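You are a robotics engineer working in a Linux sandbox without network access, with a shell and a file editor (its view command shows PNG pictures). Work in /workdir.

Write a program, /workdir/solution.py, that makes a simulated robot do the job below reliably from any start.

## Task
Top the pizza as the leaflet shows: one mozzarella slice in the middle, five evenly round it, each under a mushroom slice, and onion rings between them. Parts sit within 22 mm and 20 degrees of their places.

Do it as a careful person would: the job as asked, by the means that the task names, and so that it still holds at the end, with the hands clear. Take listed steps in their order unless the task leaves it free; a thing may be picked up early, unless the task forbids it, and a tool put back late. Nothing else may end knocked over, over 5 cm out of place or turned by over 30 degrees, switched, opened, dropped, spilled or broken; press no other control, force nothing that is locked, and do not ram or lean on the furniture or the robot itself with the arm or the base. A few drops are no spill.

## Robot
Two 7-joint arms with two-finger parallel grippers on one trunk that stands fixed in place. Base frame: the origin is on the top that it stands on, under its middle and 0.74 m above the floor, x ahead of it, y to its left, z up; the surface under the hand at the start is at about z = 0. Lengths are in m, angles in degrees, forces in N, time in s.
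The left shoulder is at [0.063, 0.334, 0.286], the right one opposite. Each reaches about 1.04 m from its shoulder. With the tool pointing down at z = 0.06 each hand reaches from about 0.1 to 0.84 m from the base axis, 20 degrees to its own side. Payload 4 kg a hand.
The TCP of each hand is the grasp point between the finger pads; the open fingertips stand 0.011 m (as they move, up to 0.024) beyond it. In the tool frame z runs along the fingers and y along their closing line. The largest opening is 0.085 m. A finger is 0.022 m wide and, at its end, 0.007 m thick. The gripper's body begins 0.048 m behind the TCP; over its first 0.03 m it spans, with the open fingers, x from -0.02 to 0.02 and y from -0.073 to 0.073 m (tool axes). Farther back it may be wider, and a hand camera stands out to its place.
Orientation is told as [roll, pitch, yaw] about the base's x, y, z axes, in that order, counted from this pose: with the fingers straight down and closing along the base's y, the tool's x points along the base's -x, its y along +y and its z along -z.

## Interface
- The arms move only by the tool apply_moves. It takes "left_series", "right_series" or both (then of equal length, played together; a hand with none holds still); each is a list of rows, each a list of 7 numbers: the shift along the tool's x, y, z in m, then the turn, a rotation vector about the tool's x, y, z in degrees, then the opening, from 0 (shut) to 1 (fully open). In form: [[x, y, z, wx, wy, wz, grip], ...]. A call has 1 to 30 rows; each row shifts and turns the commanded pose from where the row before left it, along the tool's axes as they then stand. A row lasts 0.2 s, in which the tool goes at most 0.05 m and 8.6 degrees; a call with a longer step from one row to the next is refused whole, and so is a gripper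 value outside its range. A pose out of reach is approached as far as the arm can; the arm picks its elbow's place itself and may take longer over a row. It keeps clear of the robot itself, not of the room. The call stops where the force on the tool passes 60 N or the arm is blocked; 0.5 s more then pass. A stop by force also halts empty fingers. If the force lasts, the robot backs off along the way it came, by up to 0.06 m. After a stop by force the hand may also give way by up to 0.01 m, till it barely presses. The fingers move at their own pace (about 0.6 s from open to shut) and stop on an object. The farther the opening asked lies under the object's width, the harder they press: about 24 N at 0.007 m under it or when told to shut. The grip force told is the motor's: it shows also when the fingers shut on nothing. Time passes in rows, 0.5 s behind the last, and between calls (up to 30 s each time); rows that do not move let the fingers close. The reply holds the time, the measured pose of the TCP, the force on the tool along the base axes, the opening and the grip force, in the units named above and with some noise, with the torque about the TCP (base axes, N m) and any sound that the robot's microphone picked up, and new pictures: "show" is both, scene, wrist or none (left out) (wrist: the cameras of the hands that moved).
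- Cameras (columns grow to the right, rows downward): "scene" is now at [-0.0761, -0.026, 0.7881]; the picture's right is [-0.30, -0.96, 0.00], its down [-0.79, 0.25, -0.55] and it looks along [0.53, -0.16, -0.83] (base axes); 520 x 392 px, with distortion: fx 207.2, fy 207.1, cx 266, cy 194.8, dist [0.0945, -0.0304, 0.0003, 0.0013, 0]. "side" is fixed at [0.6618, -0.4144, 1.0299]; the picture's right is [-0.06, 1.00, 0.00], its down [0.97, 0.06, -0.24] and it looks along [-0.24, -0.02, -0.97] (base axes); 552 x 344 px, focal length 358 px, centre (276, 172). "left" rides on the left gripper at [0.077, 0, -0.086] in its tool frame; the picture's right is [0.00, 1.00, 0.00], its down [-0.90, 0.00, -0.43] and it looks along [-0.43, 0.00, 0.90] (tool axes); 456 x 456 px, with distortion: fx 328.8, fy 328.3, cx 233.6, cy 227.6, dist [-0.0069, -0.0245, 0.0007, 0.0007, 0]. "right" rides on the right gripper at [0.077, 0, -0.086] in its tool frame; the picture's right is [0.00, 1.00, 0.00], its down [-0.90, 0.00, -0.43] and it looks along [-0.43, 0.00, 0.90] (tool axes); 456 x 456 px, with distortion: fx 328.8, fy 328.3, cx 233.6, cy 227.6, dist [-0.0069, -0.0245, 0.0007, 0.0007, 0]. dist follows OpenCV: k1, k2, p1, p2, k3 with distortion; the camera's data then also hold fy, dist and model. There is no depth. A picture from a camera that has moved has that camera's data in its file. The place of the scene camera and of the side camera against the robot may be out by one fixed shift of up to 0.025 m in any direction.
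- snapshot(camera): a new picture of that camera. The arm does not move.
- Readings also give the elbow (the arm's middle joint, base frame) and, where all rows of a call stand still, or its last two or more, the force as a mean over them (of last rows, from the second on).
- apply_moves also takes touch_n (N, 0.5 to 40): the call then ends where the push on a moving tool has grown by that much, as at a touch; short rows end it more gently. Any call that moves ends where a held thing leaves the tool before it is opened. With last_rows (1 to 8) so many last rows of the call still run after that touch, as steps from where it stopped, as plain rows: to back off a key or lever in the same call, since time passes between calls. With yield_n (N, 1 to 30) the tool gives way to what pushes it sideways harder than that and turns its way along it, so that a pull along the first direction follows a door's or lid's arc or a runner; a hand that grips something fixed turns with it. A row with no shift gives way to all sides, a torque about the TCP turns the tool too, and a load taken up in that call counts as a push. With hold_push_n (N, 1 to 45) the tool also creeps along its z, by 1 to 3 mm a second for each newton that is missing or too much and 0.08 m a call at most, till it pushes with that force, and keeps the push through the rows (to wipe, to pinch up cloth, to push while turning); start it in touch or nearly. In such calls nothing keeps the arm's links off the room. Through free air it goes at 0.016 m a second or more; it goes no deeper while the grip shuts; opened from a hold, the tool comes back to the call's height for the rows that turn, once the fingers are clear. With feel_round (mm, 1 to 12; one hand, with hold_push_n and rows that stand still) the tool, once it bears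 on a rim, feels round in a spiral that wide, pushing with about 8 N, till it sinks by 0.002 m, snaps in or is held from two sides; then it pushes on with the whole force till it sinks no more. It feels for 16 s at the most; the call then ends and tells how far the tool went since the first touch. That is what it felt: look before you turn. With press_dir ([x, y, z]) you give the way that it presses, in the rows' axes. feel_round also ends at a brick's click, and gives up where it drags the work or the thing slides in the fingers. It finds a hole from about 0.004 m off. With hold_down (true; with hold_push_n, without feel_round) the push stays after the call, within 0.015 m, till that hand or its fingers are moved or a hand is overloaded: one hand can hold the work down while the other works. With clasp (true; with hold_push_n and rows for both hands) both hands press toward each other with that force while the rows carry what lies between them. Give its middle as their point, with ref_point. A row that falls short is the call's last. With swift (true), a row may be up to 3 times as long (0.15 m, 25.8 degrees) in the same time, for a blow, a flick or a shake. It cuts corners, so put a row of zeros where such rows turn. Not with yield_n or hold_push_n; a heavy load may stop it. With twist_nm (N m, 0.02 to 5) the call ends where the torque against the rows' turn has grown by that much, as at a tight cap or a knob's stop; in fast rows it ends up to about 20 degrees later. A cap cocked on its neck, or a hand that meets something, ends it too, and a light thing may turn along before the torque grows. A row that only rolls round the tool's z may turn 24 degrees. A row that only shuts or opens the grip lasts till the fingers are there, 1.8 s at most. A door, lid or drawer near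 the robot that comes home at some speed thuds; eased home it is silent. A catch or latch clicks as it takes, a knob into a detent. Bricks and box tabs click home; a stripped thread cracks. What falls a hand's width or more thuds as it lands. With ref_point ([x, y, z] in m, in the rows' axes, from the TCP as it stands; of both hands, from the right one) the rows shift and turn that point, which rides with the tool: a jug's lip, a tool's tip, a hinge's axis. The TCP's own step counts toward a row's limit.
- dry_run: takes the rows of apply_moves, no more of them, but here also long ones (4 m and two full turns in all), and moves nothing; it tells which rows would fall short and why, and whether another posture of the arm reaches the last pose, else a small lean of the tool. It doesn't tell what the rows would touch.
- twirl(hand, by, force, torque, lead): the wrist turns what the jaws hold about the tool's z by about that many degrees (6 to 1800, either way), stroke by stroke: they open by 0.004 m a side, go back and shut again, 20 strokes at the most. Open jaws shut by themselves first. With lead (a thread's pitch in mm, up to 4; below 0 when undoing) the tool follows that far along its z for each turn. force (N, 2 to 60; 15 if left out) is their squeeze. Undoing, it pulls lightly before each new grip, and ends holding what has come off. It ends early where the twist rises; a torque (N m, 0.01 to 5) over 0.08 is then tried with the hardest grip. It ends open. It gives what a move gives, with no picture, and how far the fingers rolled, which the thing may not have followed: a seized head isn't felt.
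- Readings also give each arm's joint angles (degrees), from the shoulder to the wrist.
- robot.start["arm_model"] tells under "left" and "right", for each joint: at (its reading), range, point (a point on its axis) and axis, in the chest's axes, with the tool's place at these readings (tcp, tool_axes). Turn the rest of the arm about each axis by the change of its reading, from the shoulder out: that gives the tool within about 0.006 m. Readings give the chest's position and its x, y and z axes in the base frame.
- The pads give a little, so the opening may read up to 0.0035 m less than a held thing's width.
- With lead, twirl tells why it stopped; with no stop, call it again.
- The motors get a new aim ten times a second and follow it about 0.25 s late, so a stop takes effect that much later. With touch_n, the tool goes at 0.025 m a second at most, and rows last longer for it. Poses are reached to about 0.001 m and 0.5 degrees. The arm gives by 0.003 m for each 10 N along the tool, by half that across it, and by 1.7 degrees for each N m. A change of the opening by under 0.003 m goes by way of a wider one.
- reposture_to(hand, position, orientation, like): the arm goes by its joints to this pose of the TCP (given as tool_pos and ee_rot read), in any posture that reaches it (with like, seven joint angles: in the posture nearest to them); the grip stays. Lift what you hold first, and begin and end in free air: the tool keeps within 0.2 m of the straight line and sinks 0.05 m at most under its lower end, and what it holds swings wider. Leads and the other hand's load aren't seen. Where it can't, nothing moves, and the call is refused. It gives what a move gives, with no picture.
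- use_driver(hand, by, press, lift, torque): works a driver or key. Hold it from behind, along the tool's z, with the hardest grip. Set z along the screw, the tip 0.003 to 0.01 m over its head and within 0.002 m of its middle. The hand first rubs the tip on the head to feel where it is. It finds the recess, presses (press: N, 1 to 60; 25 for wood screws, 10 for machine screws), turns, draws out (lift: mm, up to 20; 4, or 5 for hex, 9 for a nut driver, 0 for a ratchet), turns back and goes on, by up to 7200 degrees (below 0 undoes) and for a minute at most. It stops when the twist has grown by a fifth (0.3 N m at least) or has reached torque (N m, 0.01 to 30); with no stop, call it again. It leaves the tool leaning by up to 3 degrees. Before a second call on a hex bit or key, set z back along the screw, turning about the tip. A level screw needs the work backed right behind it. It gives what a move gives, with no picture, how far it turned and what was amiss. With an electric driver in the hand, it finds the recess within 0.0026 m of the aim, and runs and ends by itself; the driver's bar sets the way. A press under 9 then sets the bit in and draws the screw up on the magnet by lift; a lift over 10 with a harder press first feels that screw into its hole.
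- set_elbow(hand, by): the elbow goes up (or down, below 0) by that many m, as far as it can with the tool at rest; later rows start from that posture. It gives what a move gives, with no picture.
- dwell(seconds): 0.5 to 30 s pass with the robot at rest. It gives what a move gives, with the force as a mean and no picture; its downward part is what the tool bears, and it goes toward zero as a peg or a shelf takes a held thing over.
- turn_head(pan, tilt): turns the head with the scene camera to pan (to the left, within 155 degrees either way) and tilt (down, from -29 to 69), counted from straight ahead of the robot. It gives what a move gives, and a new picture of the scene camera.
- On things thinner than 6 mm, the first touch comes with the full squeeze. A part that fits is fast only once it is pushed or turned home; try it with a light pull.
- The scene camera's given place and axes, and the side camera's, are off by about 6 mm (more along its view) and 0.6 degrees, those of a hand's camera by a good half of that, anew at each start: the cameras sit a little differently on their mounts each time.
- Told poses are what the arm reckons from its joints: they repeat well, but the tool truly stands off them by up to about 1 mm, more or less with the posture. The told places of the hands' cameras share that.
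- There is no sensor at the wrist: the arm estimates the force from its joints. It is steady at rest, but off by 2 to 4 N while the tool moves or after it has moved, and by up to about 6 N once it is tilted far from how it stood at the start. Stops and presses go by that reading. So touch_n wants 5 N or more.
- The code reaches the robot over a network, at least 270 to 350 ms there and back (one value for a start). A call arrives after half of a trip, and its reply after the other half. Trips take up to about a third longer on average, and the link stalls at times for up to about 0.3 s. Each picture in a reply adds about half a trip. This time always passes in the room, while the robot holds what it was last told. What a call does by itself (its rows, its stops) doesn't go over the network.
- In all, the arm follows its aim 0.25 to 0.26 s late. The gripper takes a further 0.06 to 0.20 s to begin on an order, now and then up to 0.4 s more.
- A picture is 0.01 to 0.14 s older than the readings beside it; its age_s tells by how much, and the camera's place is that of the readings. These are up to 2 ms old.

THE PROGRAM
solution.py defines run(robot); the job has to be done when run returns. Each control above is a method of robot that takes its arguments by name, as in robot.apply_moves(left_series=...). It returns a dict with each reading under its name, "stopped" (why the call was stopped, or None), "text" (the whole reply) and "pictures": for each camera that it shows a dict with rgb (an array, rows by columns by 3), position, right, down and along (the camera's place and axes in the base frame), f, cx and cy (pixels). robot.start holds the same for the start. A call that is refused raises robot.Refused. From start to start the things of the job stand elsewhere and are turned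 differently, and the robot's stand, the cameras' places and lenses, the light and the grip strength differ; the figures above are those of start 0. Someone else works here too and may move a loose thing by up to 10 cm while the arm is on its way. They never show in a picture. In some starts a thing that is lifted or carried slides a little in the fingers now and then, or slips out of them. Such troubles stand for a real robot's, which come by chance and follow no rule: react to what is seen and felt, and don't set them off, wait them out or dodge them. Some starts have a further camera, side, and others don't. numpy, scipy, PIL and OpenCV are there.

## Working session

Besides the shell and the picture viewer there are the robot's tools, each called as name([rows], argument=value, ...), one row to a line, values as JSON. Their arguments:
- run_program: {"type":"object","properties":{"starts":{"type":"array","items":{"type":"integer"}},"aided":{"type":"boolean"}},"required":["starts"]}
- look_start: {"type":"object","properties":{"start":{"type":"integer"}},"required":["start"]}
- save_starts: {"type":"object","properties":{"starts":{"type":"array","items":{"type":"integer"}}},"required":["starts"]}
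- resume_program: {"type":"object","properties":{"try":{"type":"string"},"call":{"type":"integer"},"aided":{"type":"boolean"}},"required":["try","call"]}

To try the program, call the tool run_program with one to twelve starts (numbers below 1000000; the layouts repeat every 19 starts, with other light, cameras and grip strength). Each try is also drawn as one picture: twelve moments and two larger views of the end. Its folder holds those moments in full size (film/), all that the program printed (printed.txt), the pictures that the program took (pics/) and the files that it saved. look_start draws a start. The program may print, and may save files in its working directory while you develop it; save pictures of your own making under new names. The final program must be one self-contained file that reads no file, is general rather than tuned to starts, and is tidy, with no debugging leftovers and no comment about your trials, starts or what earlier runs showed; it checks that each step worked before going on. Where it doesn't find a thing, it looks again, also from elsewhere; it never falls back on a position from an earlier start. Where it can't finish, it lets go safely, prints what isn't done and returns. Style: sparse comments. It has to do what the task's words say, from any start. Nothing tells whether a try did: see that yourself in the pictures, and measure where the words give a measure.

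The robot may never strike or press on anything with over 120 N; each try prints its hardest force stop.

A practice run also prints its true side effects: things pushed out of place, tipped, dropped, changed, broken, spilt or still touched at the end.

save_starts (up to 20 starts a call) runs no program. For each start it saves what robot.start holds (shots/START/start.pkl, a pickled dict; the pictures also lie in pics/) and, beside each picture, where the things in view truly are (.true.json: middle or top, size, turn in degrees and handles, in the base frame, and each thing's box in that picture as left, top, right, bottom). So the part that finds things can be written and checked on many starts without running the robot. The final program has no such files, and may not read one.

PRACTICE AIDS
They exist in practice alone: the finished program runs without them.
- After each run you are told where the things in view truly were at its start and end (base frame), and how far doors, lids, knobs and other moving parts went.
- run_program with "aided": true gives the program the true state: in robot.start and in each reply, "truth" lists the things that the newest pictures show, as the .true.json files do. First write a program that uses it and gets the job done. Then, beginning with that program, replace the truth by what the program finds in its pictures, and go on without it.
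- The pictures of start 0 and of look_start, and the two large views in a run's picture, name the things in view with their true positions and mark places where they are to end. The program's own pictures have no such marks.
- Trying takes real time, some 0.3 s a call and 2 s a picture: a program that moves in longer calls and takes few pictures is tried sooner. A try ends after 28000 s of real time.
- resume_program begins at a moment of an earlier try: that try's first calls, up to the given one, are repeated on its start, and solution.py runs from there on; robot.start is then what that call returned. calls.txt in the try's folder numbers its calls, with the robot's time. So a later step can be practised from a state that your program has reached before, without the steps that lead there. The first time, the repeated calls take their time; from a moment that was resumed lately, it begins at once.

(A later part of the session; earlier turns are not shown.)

```bash
cd /workdir && cat build.sh && wc -l src/*.py solution.py && cat src/b_see.py
```

```text
#!/bin/bash
cd /workdir
CORE="src/a_head.py src/b_see.py src/c_hand.py src/d_job.py"
if [ "$1" = final ]; then cat $CORE | grep -v '# DEV' > solution.py
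else cat $CORE src/dev.py ${1:+src/x_$1.py} > solution.py; fi
python3 -m py_compile solution.py && wc -l solution.py
    55 src/a_head.py
   381 src/b_see.py
   256 src/c_hand.py
   735 src/d_job.py
    28 src/dev.py
    16 src/x_angles.py
    56 src/x_drops.py
    39 src/x_grips.py
    25 src/x_inject.py
    36 src/x_light.py
    15 src/x_misread.py
    37 src/x_probe.py
    32 src/x_shift.py
  1405 solution.py
  3116 total
# ---------------------------------------------------------------- shapes

def edge(points):
    """Middles and left normals of a line given in mm; the brighter side is on its left."""
    points = np.asarray(points, float) / 1000
    step = np.diff(points, axis=0)
    normals = np.c_[-step[:, 1], step[:, 0]] / np.linalg.norm(step, axis=1)[:, None]
    return np.c_[points[:-1] + step / 2, np.zeros(len(step)), normals, np.zeros(len(step))]


def arc(centre, a, b, start, end, count, lean=0):
    return (unit(np.linspace(start, end, count + 1)) * [a, b, 0] @ turn(UP * lean).T)[:, :2] + centre


def cheese_edges():
    a = np.linspace(0, 360, 73)
    r = 27 + 0.93 * unit(2 * a + 90)[:, 0] + 0.5 * unit(5 * a + 57)[:, 0]
    return edge(unit(a)[:, :2] * r[:, None]) - [0, 0, 0.0012, 0, 0, 0]


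def mushroom_edges():
    stem = [(-7, -9), (-7, -13), (-7, -17)], [(-5, -19.3), (0, -19.3), (5, -19.3)], [(7, -17), (7, -13), (7, -9)]
    return np.vstack([edge(arc((0, -2.5), 20.5, 20, 5, 175, 26)),
                      edge(arc((-12.6, -3.5), 5.8, 3.1, 360, 0, 14, 25)),
                      edge(arc((12.6, -3.5), 5.8, 3.1, 360, 0, 14, -25)),
                      *map(edge, stem)])


def onion_edges():
    return np.vstack([edge(arc((0, 0), 18.3, 18.3, 0, 360, 40)), edge(arc((0, 0), 14.7, 14.7, 360, 0, 32))])


@dataclass(frozen=True, eq=False)
class Kind:
    name: str
    edges: np.ndarray
    radius: float
    thick: float
    shorter: float    # by how much it is smaller along its y than along its x
    turns: int        # templates tried in a search
    spare: float      # opening over its width, to come down round it
    pinch: float      # opening under its width, to hold it
    tip_gap: float    # fingertips above its underside

    def width(self, angle):
        return 2 * self.radius - self.shorter * abs(unit(angle)[0])


CHEESE = Kind("mozzarella slice", cheese_edges(), 0.0275, 0.010, 0.0, 1, 0.0170, 0.0050, 0.002)
MUSHROOM = Kind("mushroom slice", mushroom_edges(), 0.0228, 0.009, 0.006, 30, 0.0110, 0.0061, 0.002)
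ONION = Kind("onion ring", onion_edges(), 0.0200, 0.010, 0.0, 1, 0.0160, 0.0050, 0.003)
KINDS = (CHEESE, MUSHROOM, ONION)


@dataclass(eq=False)
class Part:
    kind: Kind
    top: np.ndarray   # middle of the upper face
    axes: np.ndarray
    score: float = 0.0
    measured: bool = False  # its height and slant were seen, not assumed
    reread: bool = False    # its turn was corrected from close by

    @property
    def yaw(self):
        return bearing(self.axes[:, 0])

    @property
    def tilt(self):
        return float(np.degrees(np.arccos(np.clip(self.axes[2, 2], -1, 1))))

    @property
    def highest(self):
        return self.top[2] + self.kind.radius * np.hypot(*self.axes[:2, 2])

    @property
    def lowest(self):
        return 2 * self.top[2] - self.highest - self.kind.thick * self.axes[2, 2]

    def covers(self, other):
        return self.top[2] > other.top[2] + 0.003 and apart(self.top, other.top) < self.kind.radius + other.kind.radius - 0.004

    def edges(self):
        return self.top + self.kind.edges[:, :3] @ self.axes.T, self.kind.edges[:, 3:] @ self.axes.T

    def moved(self, rotation, shift):
        return replace(self, top=rotation @ self.top + shift, axes=rotation @ self.axes)


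# ---------------------------------------------------------------- pictures

class View:
    def __init__(self, picture, tool_axes=np.eye(3), mount=np.zeros(6)):
        self.lens = picture
        self.tool_axes = tool_axes
        self.told = (np.array(picture["position"], float),
                     np.array([picture[k] for k in ("right", "down", "along")], float).T)
        self.position, self.axes = self.pose(mount)
        rgb = cv2.GaussianBlur(picture["rgb"].astype(np.float32), (0, 0), 0.7)
        r, g, b = cv2.split(rgb)
        self.light = np.log(0.25 * r + 0.35 * g + 0.4 * b + 20)
        self.red = (r - g) / (r + g + 30)
        self.pale = (b + 5) / (np.maximum(r, g) + 30)

    def pose(self, mount):
        """The camera's place and axes, corrected by its mount's shift (m) and turn (degrees)."""
        position, axes = self.told
        return position + self.tool_axes @ mount[:3], turn(self.tool_axes @ mount[3:]) @ axes

    def project(self, points):
        c = (points - self.position) @ self.axes
        depth = np.maximum(c[..., 2], 1e-6)
        x, y = c[..., 0] / depth, c[..., 1] / depth
        r2 = x * x + y * y
        k1, k2, p1, p2, k3 = self.lens.get("dist", np.zeros(5))
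        gain = 1 + r2 * (k1 + r2 * (k2 + r2 * k3))
        u = self.lens["f"] * (x * gain + 2 * p1 * x * y + p2 * (r2 + 2 * x * x)) + self.lens["cx"]
        v = self.lens.get("fy", self.lens["f"]) * (y * gain + p1 * (r2 + 2 * y * y) + 2 * p2 * x * y) + self.lens["cy"]
        rows, columns = self.light.shape
        return u, v, (r2 < 2.8) & (u > 1) & (v > 1) & (u < columns - 2) & (v < rows - 2)

    def shows(self, part):
        """Whether the part's place is in a hand's picture, clear of its fingers."""
        _, rows, inside = self.project(part.top + part.kind.radius * unit(np.arange(0.0, 360, 90)))
        return inside.all() and rows.max() < 0.6 * len(self.light)

    def sample(self, image, points):
        u, v, inside = self.project(points)
        return map_coordinates(image, [v * inside, u * inside], order=1), inside


def grid(centre, z, half, step):
    ticks = np.arange(-round(half / step), round(half / step) + 1) * step
    x, y = np.meshgrid(centre[0] + ticks, centre[1] + ticks)
    return np.dstack([x, y, np.full_like(x, z)])


def slopes(view, image, points, soft):
    """Directions in which a picture gets brighter, on a grid of points."""
    flat, inside = view.sample(image, points)
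    gy, gx = np.gradient(cv2.GaussianBlur(flat, (0, 0), 0.7))
    weight = cv2.erode(inside.astype(np.float32), np.ones((7, 7))) / (np.hypot(gx, gy) + soft)
    return np.dstack([gx * weight, gy * weight]).astype(np.float32)


def correlate(field, edges, step, yaw=0):
    rotation = turn(UP * yaw)
    points, normals = edges[:, :3] @ rotation.T / step, edges[:, 3:] @ rotation.T
    half = int(np.abs(points).max()) + 4
    kernel = np.zeros((2 * half + 1, 2 * half + 1, 2), np.float32)
    cells = np.rint(points).astype(int) + half
    np.add.at(kernel, (cells[:, 1], cells[:, 0]), normals[:, :2] / len(edges))
    padded = cv2.copyMakeBorder(field, half, half, half, half, cv2.BORDER_CONSTANT)
    return cv2.matchTemplate(padded, cv2.GaussianBlur(kernel, (0, 0), 0.8), cv2.TM_CCORR)


def peaks(score, least, spacing, most):
    score = score.copy()
    for _ in range(most):
        row, column = np.unravel_index(score.argmax(), score.shape)
        if score[row, column] < least:
            return
        yield row, column
        cv2.circle(score, (int(column), int(row)), int(spacing), -1.0, -1)


def nearest_edges(view, image, points, normals, reach):
    """Per point: how far along its normal the picture rises most, and by how much per mm."""
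    offsets = np.linspace(-reach, reach, 25)
    step = offsets[1] - offsets[0]
    profile, inside = view.sample(image, points[:, None] + offsets[:, None] * normals[:, None])
    rise = np.gradient(profile, axis=1) * 0.001 / step
    best = (rise * (1 - 0.4 * (offsets / reach) ** 2)).argmax(1)
    i, k = np.arange(len(points)), np.clip(best, 1, len(offsets) - 2)
    before, top, after = rise[i, k - 1], rise[i, k], rise[i, k + 1]
    fine = np.clip(0.5 * (after - before) / np.maximum(2 * top - before - after, 1e-6), -1, 1)
    return offsets[k] + fine * step, np.where(inside.all(1) & (best == k), top, 0)


def agreement(part, view):
    """How well the picture's edges follow the part's, from -1 to 1."""
    points, normals = part.edges()
    step = max(0.0006, np.linalg.norm(view.position - part.top) / view.lens["f"])
    rises = []
    for way in (normals, np.cross(normals, part.axes[:, 2])):
        ahead, inside = view.sample(view.light, points + step * way)
        behind, also = view.sample(view.light, points - step * way)
        rises.append((ahead - behind) * inside * also)
    return float(np.mean(rises[0] / (np.hypot(*rises) + 0.03)))


def fit(part, views, free=False):
    """Draws the part onto its edges in the views; a free fit also finds its height and slant."""
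    points, normals = part.kind.edges[:, :3], part.kind.edges[:, 3:]
    give = np.array([30, 30, 20, 30, 30, 40] if free else [30, 30, 0.1, 0.01, 0.01, 40])

    def posed(q):
        return replace(part, top=part.top + q[:3] / 1000, axes=turn([q[3], q[4], 0]) @ turn(UP * q[5]) @ part.axes)

    def misfit(q):
        trial, out = posed(q), [q / give]
        for view, rays, weight in found:
            camera, ways = (view.position - trial.top) @ trial.axes, rays @ trial.axes
            hits = camera + ways * ((points[:, 2] - camera[2]) / ways[:, 2])[:, None]
            error = ((hits - points) * normals).sum(1) / 0.0004
            out.append(weight * error / (1 + error ** 2) ** 0.25)
        return np.concatenate(out)

    q = np.zeros(6)
    for reach in (0.005,) * free + (0.0035, 0.0025, 0.0018):
        (places, ways), found = posed(q).edges(), []
        for view in views:
            offset, rise = nearest_edges(view, view.light, places, ways, reach)
            found.append((view, places + offset[:, None] * ways - view.position, np.clip(rise / 0.1, 0, 1)))
        q = least_squares(misfit, q, method="lm", max_nfev=80, xtol=1e-4, ftol=1e-4).x
    return replace(posed(q), score=float(np.mean([agreement(posed(q), view) for view in views])))


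def with_turn(part, views):
    """Finds how a slice of cheese is turned from the slight waves of its outline, where its side does not show."""
    model = np.hypot(*CHEESE.edges[:, :2].T)
    angles = np.degrees(np.arctan2(CHEESE.edges[:, 1], CHEESE.edges[:, 0]))
    yaws, misfit = np.arange(0, 360, 3), 0
    for view in views:
        offset, rise = nearest_edges(view, view.light, *part.edges(), 0.003)
        camera = (view.position - part.top) @ part.axes
        weight = (np.clip(rise / 0.1, 0, 1) * (unit(angles) @ camera < 0.3 * camera[2]))[:, None]
        basis = weight * np.c_[np.ones_like(angles), unit(angles)[:, :2]]
        rest = weight * ((model - offset)[:, None] - np.interp(angles[:, None] - yaws, angles, model, period=360))
        rest -= basis @ np.linalg.lstsq(basis, rest, rcond=None)[0]
        misfit = misfit + np.minimum(np.abs(rest), 0.001).sum(0)
    return fit(replace(part, axes=part.axes @ turn(UP * yaws[misfit.argmin()])), views)


def find_parts(view, kind, centre, z, half, least=0.5):
    """Parts of a kind that lie about level, their tops near height z, within half of centre."""
    step = 0.0012
    points = grid(centre, z, half + 0.032, step)
    field = slopes(view, view.light, points, 0.025)
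    yaws = np.arange(kind.turns) * 360 / kind.turns
    scores = np.array([correlate(field, kind.edges, step, yaw) for yaw in yaws])
    parts = []
    for row, column in peaks(scores.max(0), 0.25, 0.018 / step, 12):
        part = Part(kind, at_height(points[row, column], z), turn(UP * yaws[scores[:, row, column].argmax()]))
        part = fit(part, [view])
        if kind is CHEESE and part.score > 0.3:
            part = with_turn(part, [view])
        if part.score >= least and all(apart(part.top, other.top) > 0.015 for other in parts):
            parts.append(part)
    return parts


def sight(view, part, reach):
    """The best match of a part near where it was."""
    matches = [fit(part, [view])]
    if matches[0].score < 0.8 and part.tilt < 3:
        found = find_parts(view, part.kind, part.top, part.top[2], reach, 0.3)
        matches += [new for new in found if apart(new.top, part.top) < reach]
    return max(matches, key=lambda match: match.score)


def still_there(part, views):
    again = fit(part, views)
    return again.score > 0.6 and apart(again.top, part.top) < 0.005


def onto_level(view, points, z):
    """Where the camera's rays through the points meet the level z."""
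    rays = points - view.position
    return view.position + rays * (z - view.position[2]) / rays[..., 2:]


def find_strays(views, kind, centre, half):
    """Parts of a kind at any height and slant, from views of different sides."""
    step, centre = 0.0015, at_height(centre, 0.02)
    plane = grid(centre, centre[2], half + 0.04, step)
    fields = [slopes(view, view.light, plane, 0.025) for view in views]
    places = np.array([grid(centre, z, half, step) for z in np.arange(0.008, 0.046, 0.003)])
    cells = [np.clip(np.rint((onto_level(view, places, centre[2]) - plane[0, 0]) / step).astype(int), 0, len(plane) - 1)
             for view in views]
    cells = [cell[..., 1] * len(plane) + cell[..., 0] for cell in cells]
    slants = [np.zeros(3), *(17 * unit(np.arange(0, 360, 60))), *(33 * unit(np.arange(0, 360, 30)))]
    shapes = [turn(slant) @ turn(UP * 360 * i / kind.turns) for slant in slants for i in range(kind.turns)]
    best, which = np.zeros(places.shape[:3], np.float32), np.zeros(places.shape[:3], int)
    for number, axes in enumerate(shapes):
        score = 0
        for view, field, cell in zip(views, fields, cells):
            points, normals = Part(kind, centre, axes).edges()
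            outline = np.c_[onto_level(view, points, centre[2]) - centre, normals]
            score = score + correlate(field, outline, step).ravel()[cell] / len(views)
        which[score > best] = number
        best = np.maximum(best, score)
    parts = []
    for row, column in peaks(best.max(0), 0.2, 0.012 / step, 10):
        layer = best[:, row, column].argmax()
        part = Part(kind, places[layer, row, column], shapes[which[layer, row, column]])
        part = fit(part, views, free=True)
        if kind is CHEESE and part.score > 0.3:
            part = fit(with_turn(part, views), views, free=True)
        parts.append(replace(part, measured=True))
    kept = []
    for part in sorted(parts, key=lambda part: -part.score):
        if not any(np.linalg.norm(part.top - better.top) < 0.008
                   or part.top[2] > better.top[2] and apart(part.top, better.top) < 0.7 * kind.radius for better in kept):
            kept.append(part)
    return kept


SAUCE_EDGE = edge(arc((0, 0), SAUCE_R * 1000, SAUCE_R * 1000, 0, 360, 180))


def sauce_edge(view, centre, reach):
    """Outward offsets of the sauce's edge from where it should be, and where that edge is clear."""
    points, inward = at_height(centre, SAUCE_Z + 0.001) + SAUCE_EDGE[:, :3], SAUCE_EDGE[:, 3:]
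    offset, rise = nearest_edges(view, view.red, points, inward, reach)
    places = points + offset[:, None] * inward
    brighter = view.sample(view.light, places - 0.005 * inward)[0] - view.sample(view.light, places + 0.005 * inward)[0]
    return -offset, (rise > 0.02) & (brighter > 0.1)


def find_pizza(view, near, half, step=0.003):
    """The pizza's middle and the share of the sauce's edge that was seen."""
    points = grid(near, SAUCE_Z, half + SAUCE_R, step)
    score = correlate(slopes(view, view.red, points, 0.03), SAUCE_EDGE, step)
    centre = points[np.unravel_index(score.argmax(), score.shape)]
    outward = -SAUCE_EDGE[:, 3:5]
    for reach in (0.012, 0.008):
        offset, clear = sauce_edge(view, centre, reach)
        if clear.sum() < 20:
            return centre, 0.0
        shift = least_squares(lambda q: (outward @ q[:2] + q[2] - offset)[clear], np.zeros(3),
                              loss="soft_l1", f_scale=0.002).x
        centre = centre + [shift[0], shift[1], 0]
    return centre, float(np.mean(clear & (np.abs(outward @ shift[:2] + shift[2] - offset) < 0.005)))


@dataclass
class Leaflet:
    foot: np.ndarray  # middle of its lower edge
    facing: float     # the way that its reader looks, in degrees

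    def points(self, right, up):
        rise = unit(self.facing) * np.cos(np.radians(LEAFLET_SLOPE)) + UP * np.sin(np.radians(LEAFLET_SLOPE))
        return self.foot + np.multiply.outer(right, unit(self.facing - 90)) + np.multiply.outer(up, rise)


def find_leaflet(view, pizza):
    """Fits the leaflet by its red drawings and by its lower border against the table."""
    drawings = np.array([(-0.150, 0.172), (-0.049, 0.172), (0.052, 0.172), (0.151, 0.172),
                         (-0.150, 0.050), (-0.024, 0.066), (0.127, 0.060)])
    spots = (drawings[:, None] + 0.022 * unit(np.arange(0, 360, 60))[:, :2]).reshape(-1, 2)
    w, along, up = LEAFLET_W / 2, np.linspace(-0.19, 0.19, 24), np.linspace(0.01, 0.12, 6)

    def border(inset):
        return np.vstack([np.c_[along, 0 * along + inset], np.c_[0 * up + w - inset, up], np.c_[0 * up - w + inset, up]])

    marks = [spots, border(0.006), border(-0.008), np.c_[along, 0 * along + 0.122]]
    cuts = np.cumsum([len(m) for m in marks])[:-1]
    marks = np.vstack(marks)

    def leaflet(q):
        return Leaflet(at_height(pizza, 0) + unit(q[0]) * q[1] / 100 + unit(q[0] - 90) * q[2] / 100, q[0])

    def likeness(points):
        red, inside = view.sample(view.red, points)
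        red = np.split(np.clip(red, 0, 0.3) * inside, cuts, -1)
        pale = np.split(view.sample(view.pale, points)[0] * inside, cuts, -1)
        return np.minimum(red[0].mean(-1) - (red[1].mean(-1) + red[3].mean(-1)) / 2, 0.2), (pale[1] - pale[2]).mean(-1)

    places = np.array([(d, s) for d in np.arange(15, 32) for s in np.arange(-14, 15, 2)], float)
    tries = []
    for facing in np.arange(0.0, 360, 3):
        shifts = (places[:, :1] * unit(facing) + places[:, 1:] * unit(facing - 90)) / 100
        score = sum(likeness(leaflet([facing, 0, 0]).points(*marks.T) + shifts[:, None]))
        tries.append((score.max(), facing, *places[score.argmax()]))
    start = np.array(max(tries)[1:])
    best = minimize(lambda q: -sum(likeness(leaflet(q).points(*marks.T))), start, method="Nelder-Mead",
                    options={"initial_simplex": np.vstack([start, start + np.eye(3)])}).x
    return leaflet(best), min(likeness(leaflet(best).points(*marks.T)))
```

```bash
cd /workdir && cat src/d_job.py
```

```text
# ---------------------------------------------------------------- the job

SURE = 0.68           # least score of a part that counts as seen
LOOK_FROM = 0.23      # TCP's distance from what it surveys
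CLOSE_VIEW = 0.09     # half the side of what a close look covers
STIFF = 3700          # N of squeeze for each m that the fingers stop short


class Stuck(Exception):
    pass


@dataclass(eq=False)
class Slot:
    step: int
    kind: Kind
    radius: float
    angle: float      # from the far side of the pizza, as the leaflet's reader sees it
    yaw: float
    support: float


SLOTS = ([Slot(1, CHEESE, 0, 0, -90, SAUCE_Z)]
         + [Slot(2, CHEESE, STACK_R, 72 * i, -90, SAUCE_Z) for i in range(5)]
         + [Slot(3, MUSHROOM, STACK_R, 72 * i, 72 * i - 90, SAUCE_Z + CHEESE.thick) for i in range(5)]
         + [Slot(4, ONION, RING_R, 72 * i + 36, 72 * i + 126, SAUCE_Z) for i in range(5)])
NEEDED = Counter(slot.kind for slot in SLOTS)


@dataclass(eq=False)
class Plan:
    cost: float
    hand: Hand
    part: Part
    slot: Slot
    angle: float      # of the grip, in the part's own axes
    spin: float       # of a ring in its slot
    pick: Pose
    place: Pose


def in_tool(part, pose):
    return part.moved(pose.axes.T, -pose.axes.T @ pose.position)


def in_base(part, pose):
    return part.moved(pose.axes, pose.position)


class Job:
    def __init__(self, robot):
        self.robot = robot
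        self.hands = [Hand(robot, "left"), Hand(robot, "right")]
        self.hand = None
        self.pizza = self.leaflet = None
        self.phase = 0.0
        self.scene_error = np.zeros(3)
        self.boards = {}
        self.parts = []
        self.plan = self.held = None
        self.sides = []       # from where the hands' cameras have looked
        self.vacated = []
        self.misgrips = []
        self.stiffness = []
        self.tries = Counter()

    # ------------------------------------------------------------ the room

    def room(self, hand, pose, other=None):
        """The arm's least distance from the leaflet, the wall behind it, the head's mast and the other arm."""
        balls = hand.balls(pose, (0, -18, 18))
        centres, radii = balls[:, :3], balls[:, 3]
        local = (centres - self.leaflet.foot) @ turn(UP * self.leaflet.facing)
        cos, sin, _ = unit(LEAFLET_SLOPE)
        outside = np.c_[local[:, 2] * cos - local[:, 0] * sin, np.abs(local[:, 1]) - LEAFLET_W / 2]
        leaflet = np.maximum(np.linalg.norm(np.maximum(outside, 0), axis=1), local[:, 2] - LEAFLET_H * sin)
        wall = 0.22 - local[:, 0]
        mast = np.hypot(centres[:, 0] + 0.07 * centres[:, 2], centres[:, 1]) - 0.035
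        gap = (np.minimum(np.minimum(leaflet, wall), mast) - radii).min()
        if other is not None:
            gap = min(gap, (np.linalg.norm(centres[:, None] - other[:, :3], axis=2) - radii[:, None] - other[:, 3]).min())
        return float(gap)

    def room_along(self, hand, poses):
        idle = self.hands[hand is self.hands[0]]
        other = idle.balls(idle.rest)
        return min(self.room(hand, pose, other) for pose in poses[::-2])

    def choose_rest(self, hand):
        """A place to wait, far from the work and reached without touching anything."""
        work = np.array([self.pizza, *self.boards.values()])
        choices = []
        for azimuth in range(-100, 101, 5):
            for radius, z in ((0.30, 0.26), (0.38, 0.26), (0.45, 0.42)):
                pose = hand.eased(hand.upright(at_height(hand.shoulder + radius * unit(azimuth), z), 0.0))
                choices.append((min(spread(work, pose.position).min(), 0.42) + z / 10 - abs(azimuth) / 4000, pose))
        choices = [pose for _, pose in sorted(choices, key=lambda c: -c[0])]
        for margin in (0.035, 0.015):
            for pose in choices:
                if min(self.room(hand, hand.eased(hand.upright(pose.position, t))) for t in range(-180, 180, 45)) < margin:
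                    continue
                way = hand.path(hand.pose, hand.eased(hand.upright(pose.position, hand.pose.twist)), pace=0.08)
                if min(self.room(hand, p) for p in way) > min(margin, self.room(hand, hand.pose) - 0.005):
                    return pose
        raise Stuck("no room for the %s arm" % hand.side)

    def park(self, hand):
        for _ in range(2):
            above = hand.eased(hand.pose.raised(max(0.0, 0.2 - hand.pose.position[2])))
            arrived = hand.go(above, hand.eased(hand.upright(hand.rest.position, hand.pose.twist)), hand.rest, pace=0.048)
            hand.lift_elbow()
            if arrived:
                return

    def use(self, hand):
        if self.hand is not None and self.hand is not hand:
            self.park(self.hand)
        self.hand = hand

    def route(self, hand, start, goal):
        """The lowest clear way of an empty hand to the goal: its least room and its stops."""
        best = None
        for z, detour in ((0.09, False), (0.18, False), (0.18, True), (0.26, True)):
            ends = [hand.eased(pose.raised(max(0.0, z - pose.position[2]))) for pose in (start, goal)]
            stops = [ends[0]] * int(start.position[2] < z)
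            if detour:
                middle = (ends[0].position + ends[1].position) / 2 - 0.08 * unit(self.leaflet.facing)
                stops.append(hand.eased(hand.upright(at_height(middle, z), goal.twist)))
            stops += [ends[1]] * int(goal.position[2] < z) + [goal]
            gap = self.room_along(hand, hand.path(start, *stops, pace=0.06))
            if best is None or gap > best[0] + 0.003:
                best = gap, stops
            if gap > min(0.02, self.room_along(hand, [start]) - 0.003, self.room_along(hand, [goal]) - 0.003):
                break
        return best

    def travel(self, hand, goal, opening):
        """Takes an empty hand to the goal, with a picture there, and tells whether it arrived."""
        self.use(hand)
        gap, stops = self.route(hand, hand.pose, goal)
        return (gap > 0 and hand.can_follow(hand.path(hand.pose, *stops))
                and hand.go(*stops, pace=0.048, opening=opening, look=True))

    # ------------------------------------------------------------ what lies where

    def on_pizza(self, part):
        return apart(part.top, self.pizza) < PAN_R

    def on_leaflet(self, part):
        local = (part.top - self.leaflet.foot) @ turn(UP * self.leaflet.facing)
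        return local[0] > 0.02 and abs(local[1]) < LEAFLET_W / 2

    def covered(self, part):
        return any(other.covers(part) for other in self.parts)

    def usual_height(self, part):
        if not self.on_pizza(part):
            return BOARD_Z + part.kind.thick
        stacked = part.kind is not CHEESE and any(apart(other.top, part.top) < 0.022 for other in self.known(CHEESE))
        return SAUCE_Z + CHEESE.thick * stacked + part.kind.thick

    def known(self, kind):
        return [part for part in self.parts if part.kind is kind]

    def target(self, slot, spin=0.0):
        top = self.pizza + slot.radius * unit(self.phase + slot.angle)
        return Part(slot.kind, at_height(top, slot.support + slot.kind.thick), turn(UP * (self.phase + slot.yaw + spin)))

    def filling(self, slot):
        """The part that sits in a slot; one that merely fell there has to lie closer than one that was set."""
        goal, leeway = self.target(slot), 8 + 4 * min(self.tries[slot], 2)
        for part in self.known(slot.kind):
            if (apart(part.top, goal.top) < leeway / 1000 and abs(part.top[2] - goal.top[2]) < 0.005 and part.tilt < leeway
                    and (slot.kind is not MUSHROOM or abs(wrap(part.yaw - goal.yaw)) < leeway)):
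                return part
        return None

    def empty_slots(self):
        return [slot for slot in SLOTS if self.pizza is None or self.filling(slot) is None]

    def loose(self):
        placed = [self.filling(slot) for slot in SLOTS]
        return [part for part in self.parts if part not in placed]

    # ------------------------------------------------------------ looking

    def scene_views(self):
        yield View(self.robot.start["pictures"]["scene"])
        for pan in (0, -40, 40, -80, 80):
            yield View(self.robot.turn_head(pan=pan, tilt=58)["pictures"]["scene"])

    def find_workplace(self):
        for view in self.scene_views():
            pizza, share = find_pizza(view, [0.3, 0], 0.7, 0.004)
            if share > 0.45:
                leaflet, likeness = find_leaflet(view, pizza)
                if likeness > 0.05:
                    self.pizza, self.leaflet, self.phase = pizza, leaflet, leaflet.facing
                    self.find_boards(view)
                    return
        raise Stuck("the pizza and its leaflet were not found")

    def find_boards(self, view):
        """Rough places of the slices of cheese and of the green board."""
        step = 0.003
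        points = grid(self.pizza, 0.018, 0.55, step)
        before_wall = (points - self.leaflet.foot) @ unit(self.leaflet.facing) < 0.15
        score = correlate(slopes(view, view.light, points, 0.08), CHEESE.edges, step) * before_wall
        spots = np.array([points[cell] for cell in peaks(score, max(0.15, 0.7 * score.max()), 0.04 / step, 8)])
        if len(spots):
            near = np.linalg.norm(spots[:, None] - spots, axis=2) < 0.21
            self.boards[CHEESE] = spots[near[near.sum(1).argmax()]].mean(0)
        red, inside = view.sample(view.red, points)
        green = cv2.morphologyEx(((red < -0.04) & inside).astype(np.uint8), cv2.MORPH_OPEN, np.ones((3, 3)))
        count, labels, stats, _ = cv2.connectedComponentsWithStats(green)
        if count > 1:
            self.boards[MUSHROOM] = self.boards[ONION] = points[labels == 1 + stats[1:, cv2.CC_STAT_AREA].argmax()].mean(0)

    def lookouts(self, spot, distance, hands, avoid):
        """Poses whose camera has the spot in the middle of its free view, the handiest first."""
        found = []
        for hand in hands:
            now = hand.pose.twist if hand is self.hand else 0.0
            for twist in {float(np.clip(now, -130, 130)), *range(-120, 121, 40)}:
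                pose, lean = hand.in_reach(hand.upright(spot + UP * distance, twist), spot)
                if pose is None or apart(pose.position, hand.shoulder) < 0.2:
                    continue
                gap = self.room_along(hand, [pose])
                alike = sum(max(0, 1 - abs(wrap(bearing(pose.axes[:, 0]) - side)) / 110) for side in avoid)
                if gap > 0.005:
                    found.append((lean / 8 + max(0, hand.span(pose) - 0.62) * 30 + abs(twist - now) / 150 + 6 * alike
                                  + 2.5 * (hand is not self.hand) + max(0, 0.035 - gap) * 100, hand, pose))
        return [choice[1:] for choice in sorted(found, key=lambda choice: choice[0])]

    def look_at(self, spot, distance, hands=None, unlike=0):
        """A view of the spot from above, from another side than so many of the last views."""
        for hand, pose in self.lookouts(at_height(spot, 0.02), distance, hands or self.hands, self.sides[::-1][:unlike])[:4]:
            if self.travel(hand, pose, max(hand.opening, 0.07)):
                self.sides.append(bearing(pose.axes[:, 0]))
                return hand.view()
        return None

    def note(self, view, centre, half, kinds=KINDS):
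        """Brings the list of parts up to date with a view and returns those that it fails to show."""
        missed = []
        for kind in kinds:
            steady = [part for part in self.known(kind) if part.measured and still_there(part, [view])]
            found = [fit(replace(part, top=onto_level(view, part.top, self.usual_height(part))), [view])
                     for part in find_parts(view, kind, centre, 0.023, half)]
            seen = []
            for part in sorted(found, key=lambda part: -part.score):
                doubtful = self.covered(part) or any(apart(part.top, better.top) < 1.5 * kind.radius for better in seen)
                if (part.score > (0.8 if doubtful else SURE) and not self.on_leaflet(part)
                        and all(apart(part.top, old.top) > 0.02 for old in steady)):
                    seen.append(part)
            for part in self.known(kind):
                if any(apart(part.top, new.top) <= 0.02 for new in seen):
                    self.parts.remove(part)
                elif (np.abs(part.top - centre)[:2].max() < half and view.shows(part)
                      and not self.covered(part) and not still_there(part, [view])):
                    missed.append(part)
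                    LOG("   MISSED", kind.name, (part.top * 1000).round())  # DEV
            self.parts += seen
            LOG("  ", kind.name, [(*(p.top * 1000).round().astype(int).tolist(), round(p.yaw), round(p.score, 2)) for p in seen])  # DEV
        return missed

    def survey(self, spot, hands=None, unlike=0):
        view = self.look_at(spot, LOOK_FROM + 0.02, hands, unlike)
        if view is None:
            return
        if not self.hand.calibrated:
            if len(self.marks(spot)) < 3:
                self.note(view, spot, 0.17)
            self.calibrate(self.hand, view, self.marks(spot))
        self.note(view, spot, 0.17)

    def marks(self, spot):
        """Parts near a spot whose height is known."""
        loose = self.loose()
        return [part for part in self.parts if apart(part.top, spot) < 0.16 and part.tilt < 1 and not self.covered(part)
                and (part not in loose if self.on_pizza(part) else abs(part.lowest - BOARD_Z) < 0.001)]

    def calibrate(self, hand, first, parts):
        """Looks at the parts from two more sides, to learn how the hand's camera sits."""
        if len(parts) > 1:
            middle = min((part.top for part in parts), key=lambda top: sum(apart(top, part.top) for part in parts))
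            views = [first, self.look_at(middle, 0.11, [hand], 1), self.look_at(middle, 0.15, [hand], 2)]
            if None not in views:
                hand.calibrate(views, parts)

    def settled(self, part, views):
        """A part that lies about level at the height of a known surface is taken to lie on it."""
        most_tilt, most_off = (18, 0.006) if part.kind is CHEESE else (6, 0.003)
        for z in (part.kind.thick, self.usual_height(part)):
            if part.tilt < most_tilt and abs(part.top[2] - z) < most_off:
                level = fit(replace(part, top=at_height(part.top, z), axes=turn(UP * part.yaw)), views)
                if level.score > part.score - 0.04:
                    return level
        return part

    def inspect(self, spot, kind, again=False):
        """Looks at a spot closely from two sides and notes the parts of a kind there, however they lie."""
        hands = [hand for hand in self.hands if hand.calibrated]
        views = [self.look_at(spot, 0.19 if again else 0.17, hands, unlike) for unlike in (2 * again, 1)]
        if None in views or np.linalg.norm(views[0].position - views[1].position) < 0.05:
< truncated lines 306-453 >
..."What speaks against holding the part in this pose."""
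        body = HAND_BALLS[HAND_BALLS[:, 2] < 0]
        over_table = (pose.position[2] + body[:, :3] @ pose.axes[2] - body[:, 3]).min() - BOARD_Z
        gap, beside = min(self.room_along(hand, [pose]), over_table), self.finger_room(pose, part, part.kind.width(angle))
        if gap < 0.004:
            return np.inf
        return (max(0, 0.035 - gap) * 150 + max(0, 0.012 - beside) * 300 + max(0, 0.004 - beside) * 3000
                + (abs(pose.twist) / 150) ** 2 + (max(0, abs(pose.twist) - 145) / 12) ** 2
                + max(0, hand.span(pose) - 0.62) * 30)

    def picks(self, hand, part):
        """Ways to grip a part, the best first: (cost, angle, pose)."""
        found = []
        for angle in range(0, 360, 15):
            pose, cost = self.grasp(hand, part, angle)
            if cost == np.inf:
                continue
            closing = pose.axes[:, 1]
            toward_board = abs(closing @ unit(self.leaflet.facing + 90)) * (part.lowest < 0.005)
            failed = sum((way @ closing) ** 8 for top, way in self.misgrips if apart(top, part.top) < 0.02)
            cost += self.strain(hand, pose, part, angle) + 25 * abs(closing[2]) + 5 * toward_board + 8 * failed
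            if part.kind is MUSHROOM:
                cost += 5 * (angle % 180 != 90) + 2 * (angle % 45 != 0)
            if cost < np.inf:
                found.append((cost, angle, pose))
        return sorted(found, key=lambda choice: choice[0])

    def plans(self, hand, part, slots):
        picks = self.picks(hand, part)
        if part.kind is ONION:
            ways = [(*pick, spin - pick[1]) for pick in picks[:4] for spin in (0, 15, -15, 180, 195, 165)]
        else:
            ways = [(*pick, 0) for pick in picks]
        for slot in slots:
            for cost, angle, pick, spin in ways:
                place, lean = self.setdown(hand, in_tool(part, pick), self.target(slot, spin))
                if lean < 30:
                    total = (cost + self.strain(hand, place, part, angle) + lean / 5 + (lean / 12) ** 2
                             + abs(place.twist - pick.twist) / 100 + 2.5 * (hand is not self.hand))
                    if total < np.inf:
                        yield Plan(total, hand, part, slot, angle, spin, pick, place)

    def choose(self, parts, slots):
        """The best plan that the arm can follow; pairs that leave nothing awkward for later go first."""
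        plans = [plan for hand in self.hands for part in parts for plan in self.plans(hand, part, slots)]
        table = np.full((len(parts), len(slots)), 100.0)
        for plan in plans:
            cell = parts.index(plan.part), slots.index(plan.slot)
            table[cell] = min(table[cell], plan.cost, 99)
        pairs = set(zip(*linear_sum_assignment(table)))
        plans.sort(key=lambda plan: plan.cost + 3 * ((parts.index(plan.part), slots.index(plan.slot)) not in pairs))
        refused = []
        for plan in plans:
            hand = plan.hand
            if len(refused) > 14 or any(old.hand is hand and old.part is plan.part and old.slot is plan.slot
                                        and abs(old.pick.twist - plan.pick.twist) < 25 for old in refused):
                continue
            stops = self.carry_stops(hand, plan.pick, plan.place, in_tool(plan.part, plan.pick))
            carry = hand.path(plan.pick, *stops, plan.place)
            gap, stops = self.route(hand, hand.pose, plan.pick)
            if min(gap, self.room_along(hand, carry)) > 0.003:
                self.use(hand)
                if hand.can_follow(hand.path(hand.pose, *stops) + carry):
                    return plan
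            refused.append(plan)
        return None

    def next_plan(self, slots):
        """Parts that lie astray go first; those of another step go back to a board."""
        kind, loose = slots[0].kind, self.loose()
        free = [part for part in self.parts if not self.covered(part)]
        spares = [top for top in self.vacated if all(apart(top, part.top) > 0.06 for part in self.parts)]
        for part in filter(self.on_pizza, free):
            if part.kind is not kind and (part in loose and part.measured or any(map(part.covers, loose))):
                plan = self.choose([part], [Slot(0, part.kind, apart(top, self.pizza), bearing(top - self.pizza) - self.phase,
                                                 part.yaw - self.phase, BOARD_Z) for top in spares])
                if plan is not None:
                    return plan
        parts = [part for part in loose if part.kind is kind and part in free]
        strays = [part for part in parts if self.on_pizza(part) or part.tilt > 3 or abs(part.lowest - BOARD_Z) > 0.003]
        return self.choose(strays, slots) or self.choose(parts, slots)

    def carry_stops(self, hand, start, end, held):
        """Carries low, just over the things that lie about."""
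        clear = max([BOARD_Z + CHEESE.thick] + [part.highest for part in self.parts]) + 0.013
        return [hand.eased(pose.raised(max(0.012, clear - in_base(held, pose).lowest))) for pose in (start, end)]

    # ------------------------------------------------------------ handling

    def aim(self, plan, opening):
        """Hovers over the part and corrects the plan by the camera; tells whether the part is there."""
        hand = plan.hand
        for attempt in range(4):
            part = plan.part
            hover = plan.pick.raised(part.kind.thick + 0.009, part.axes[:, 2])
            if not (hand.go(hover, pace=0.02, look=True) if attempt else self.travel(hand, hover, opening)):
                self.misgrips.append((part.top, hover.axes[:, 1]))
                return False
            view = hand.view()
            seen = sight(view, part, 0.02)
            LOG("   hover", ((seen.top - part.top) * 1000).round(1), "%.1f" % wrap(seen.yaw - part.yaw), "score %.2f" % seen.score)  # DEV
            if seen.score < 0.7:
                return part.measured and seen.score > 0.35 and apart(seen.top, part.top) < 0.004
            if part.kind is CHEESE and not part.reread:
                turned = with_turn(seen, [view])
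                if turned.score > 0.72 and abs(wrap(turned.yaw - part.yaw)) > 40:
                    LOG("   TURN DIFFERS %.0f %.0f %.2f" % (part.yaw, turned.yaw, turned.score))  # DEV
                    self.parts[self.parts.index(part)] = replace(turned, reread=True)
                    return False
            plan.part = seen if part.kind is MUSHROOM else replace(seen, axes=part.axes)
            self.parts[self.parts.index(part)] = plan.part
            plan.pick = self.grasp(hand, plan.part, plan.angle, plan.pick.twist)[0]
            if plan.pick is None or apart(seen.top, part.top) < 0.004:
                return plan.pick is not None
        return False

    def grip(self, hand, kind, width):
        """The cheese shows how stiff the fingers are; a pinch of stiff ones would dent a mushroom."""
        if kind is MUSHROOM and (not self.stiffness or np.median(self.stiffness) > STIFF):
            hand.shut_lightly(width)
        else:
            hand.set_fingers(width - kind.pinch)
        LOG("   grip", hand.width, hand.squeeze)  # DEV
        if kind is CHEESE and hand.width > hand.opening + 0.002:
            self.stiffness.append(hand.squeeze / (hand.width - hand.opening))
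        return hand.holds(kind)

    def pick(self, plan):
        hand, kind, width = plan.hand, plan.part.kind, plan.part.kind.width(plan.angle)
        opening = width + float(np.clip(self.finger_room(plan.pick, plan.part, width), 0.007, kind.spare))
        if not self.aim(plan, opening):
            print("The %s was not found as expected; looking again." % kind.name)
            return False
        part, normal = plan.part, plan.part.axes[:, 2]
        short = hand.lower(plan.pick.raised(kind.thick + 0.004, normal), plan.pick)
        if short < 0.004:
            if short:
                hand.go(hand.pose.raised(0.001, normal))
            if self.grip(hand, kind, width):
                self.parts.remove(part)
                if not self.on_pizza(part) and abs(part.lowest - BOARD_Z) < 0.001:
                    self.vacated.append(part.top)
                self.plan, self.held = plan, in_tool(part, hand.pose)
                self.held.top[1] = 0.0
                return True
            hand.set_fingers(opening)
        print("The %s could not be gripped; looking again." % kind.name)
        self.misgrips.append((part.top, plan.pick.axes[:, 1]))
        hand.go(plan.pick.raised(kind.thick + 0.009, normal), pace=0.01)
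        return False

    def check_grip(self, hand, view):
        """Follows a part that has slid in the fingers."""
        expected = in_base(self.held, hand.pose)
        seen = sight(view, expected, 0.02)
        LOG("   in hand", (hand.pose.axes.T @ (seen.top - expected.top) * 1000).round(1), "%.1f" % wrap(seen.yaw - expected.yaw), "score %.2f" % seen.score)  # DEV
        if seen.score > 0.7:
            self.held = in_tool(seen if seen.kind is MUSHROOM else replace(seen, axes=expected.axes), hand.pose)

    def carry(self, plan):
        """Takes the held part over its slot and returns the pose that sets it down, or None."""
        hand, pose, checked = plan.hand, plan.place, plan.slot not in SLOTS
        stops = self.carry_stops(hand, hand.pose, pose, self.held)
        for _ in range(4):
            if not hand.go(*stops, pace=0.03, look=True) or not hand.holds(self.held.kind):
                return None
            view = hand.view()
            self.check_grip(hand, view)
            if not checked and not self.pizza_unmoved(view):
                checked = self.refind_pizza(hand)
                if not checked:
                    return None
            pose = self.setdown(hand, self.held, self.target(plan.slot, plan.spin), pose.twist)[0]
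            if pose is None or self.room_along(hand, [pose]) < 0.003:
                return None
            stops = self.carry_stops(hand, pose, pose, self.held)[1:]
            if np.linalg.norm(stops[0].position - hand.pose.position) < 0.012:
                return pose
        return None

    def release(self, hand, pose):
        """Sets the held part down and tells whether it was still in the fingers."""
        kind = self.held.kind
        if hand.holds(kind):
            hand.lower(pose.raised(0.010), pose)
        LOG("   set", hand.width, hand.squeeze)  # DEV
        landed, part = hand.holds(kind), in_base(self.held, hand.pose)
        hand.set_fingers(kind.width(self.plan.angle) + 0.008)
        self.held = None
        if landed:
            self.parts.append(Part(kind, at_height(part.top, self.usual_height(part)), turn(UP * part.yaw)))
        return landed

    def put_back(self):
        hand, origin = self.plan.hand, self.plan.pick
        if hand.holds(self.held.kind):
            hand.go(*self.carry_stops(hand, hand.pose, origin, self.held), pace=0.03)
        there = apart(hand.pose.position, origin.position) < 0.02
        return self.release(hand, origin if there else hand.pose.raised(BOARD_Z - in_base(self.held, hand.pose).lowest))

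    def place(self, plan):
        hand, kind = plan.hand, plan.part.kind
        pose = self.carry(plan)
        if pose is None and hand.holds(kind):
            print("The %s could not be taken to its place; putting it back." % kind.name)
            self.misgrips.append((plan.part.top, plan.pick.axes[:, 1]))
        if self.put_back() if pose is None else self.release(hand, pose):
            self.tries[plan.slot] += pose is not None
            return
        print("The %s slipped out of the fingers; looking for it." % kind.name)
        back = plan.pick.position - hand.pose.position
        self.hunt(kind, hand.pose.position + back * min(1.0, 0.05 / (np.linalg.norm(back) + 1e-6)), lost=1)

    # ------------------------------------------------------------ the whole

    def prepare(self):
        self.find_workplace()
        for hand in self.hands:
            hand.rest = self.choose_rest(hand)
        for hand in self.hands:
            hand.lift_elbow()
            self.park(hand)
        if CHEESE in self.boards:
            self.survey(self.boards[CHEESE])
        rough = self.pizza
        self.check_pizza()
        if apart(rough, self.pizza) < 0.04:
            self.scene_error = self.pizza - rough
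            self.leaflet.foot = self.leaflet.foot + self.scene_error
            self.boards = {kind: spot + self.scene_error for kind, spot in self.boards.items()}

    def work(self):
        self.prepare()
        step = looks = picks = failures = 0
        while self.empty_slots():
            if picks >= 3 * len(SLOTS) or failures >= 12:
                raise Stuck("too many tries")
            empty = self.empty_slots()
            slots, kind = [slot for slot in empty if slot.step == empty[0].step], empty[0].kind
            unseen = slots[0].step > step and len(self.known(kind)) < NEEDED[kind]
            step = max(step, slots[0].step)
            plan = None if unseen else self.next_plan(slots)
            if plan is None:
                self.search(kind, looks)
                looks += 1
            elif not plan.hand.calibrated and plan.hand.calibrations < 4:
                spots = sorted([self.boards.get(kind, plan.part.top), self.pizza], key=lambda s: -min(len(self.marks(s)), 3))
                self.survey(spots[plan.hand.calibrations % 2], [plan.hand])
                plan.hand.calibrations += 1
            else:
                LOG("PLAN", plan.hand.side, plan.part.kind.name, (plan.part.top * 1000).round(), "tilt %.0f" % plan.part.tilt, "angle", plan.angle, "slot", plan.slot.step, plan.slot.angle, "twist %.0f %.0f" % (plan.pick.twist, plan.place.twist), "lean %.1f %.1f" % (np.linalg.norm(lean_and_yaw(plan.pick.axes)[0]), np.linalg.norm(lean_and_yaw(plan.place.axes)[0])), "cost %.1f" % plan.cost)  # DEV
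                picks += 1
                if self.pick(plan):
                    looks = failures = 0
                    self.place(plan)
                    self.check_pizza()
                else:
                    failures += 1
                    if plan.part in self.parts:
                        self.hunt(plan.part.kind, plan.part.top)
                plan.hand.lift_elbow()

    def finish(self):
        if self.held is not None:
            self.put_back()
        if self.hand is not None:
            self.park(self.hand)
        missing = Counter(slot.kind.name for slot in self.empty_slots())
        for name, count in missing.items():
            print("Not done: %d x %s not in place." % (count, name))
        if not missing:
            print("The pizza is topped.")


def run(robot):
    job = Job(robot)
    try:
        job.work()
    except (Stuck, robot.Refused) as reason:
        print("Stopping:", reason)
    finally:
        FINISH(job)  # DEV
        job.finish()
```

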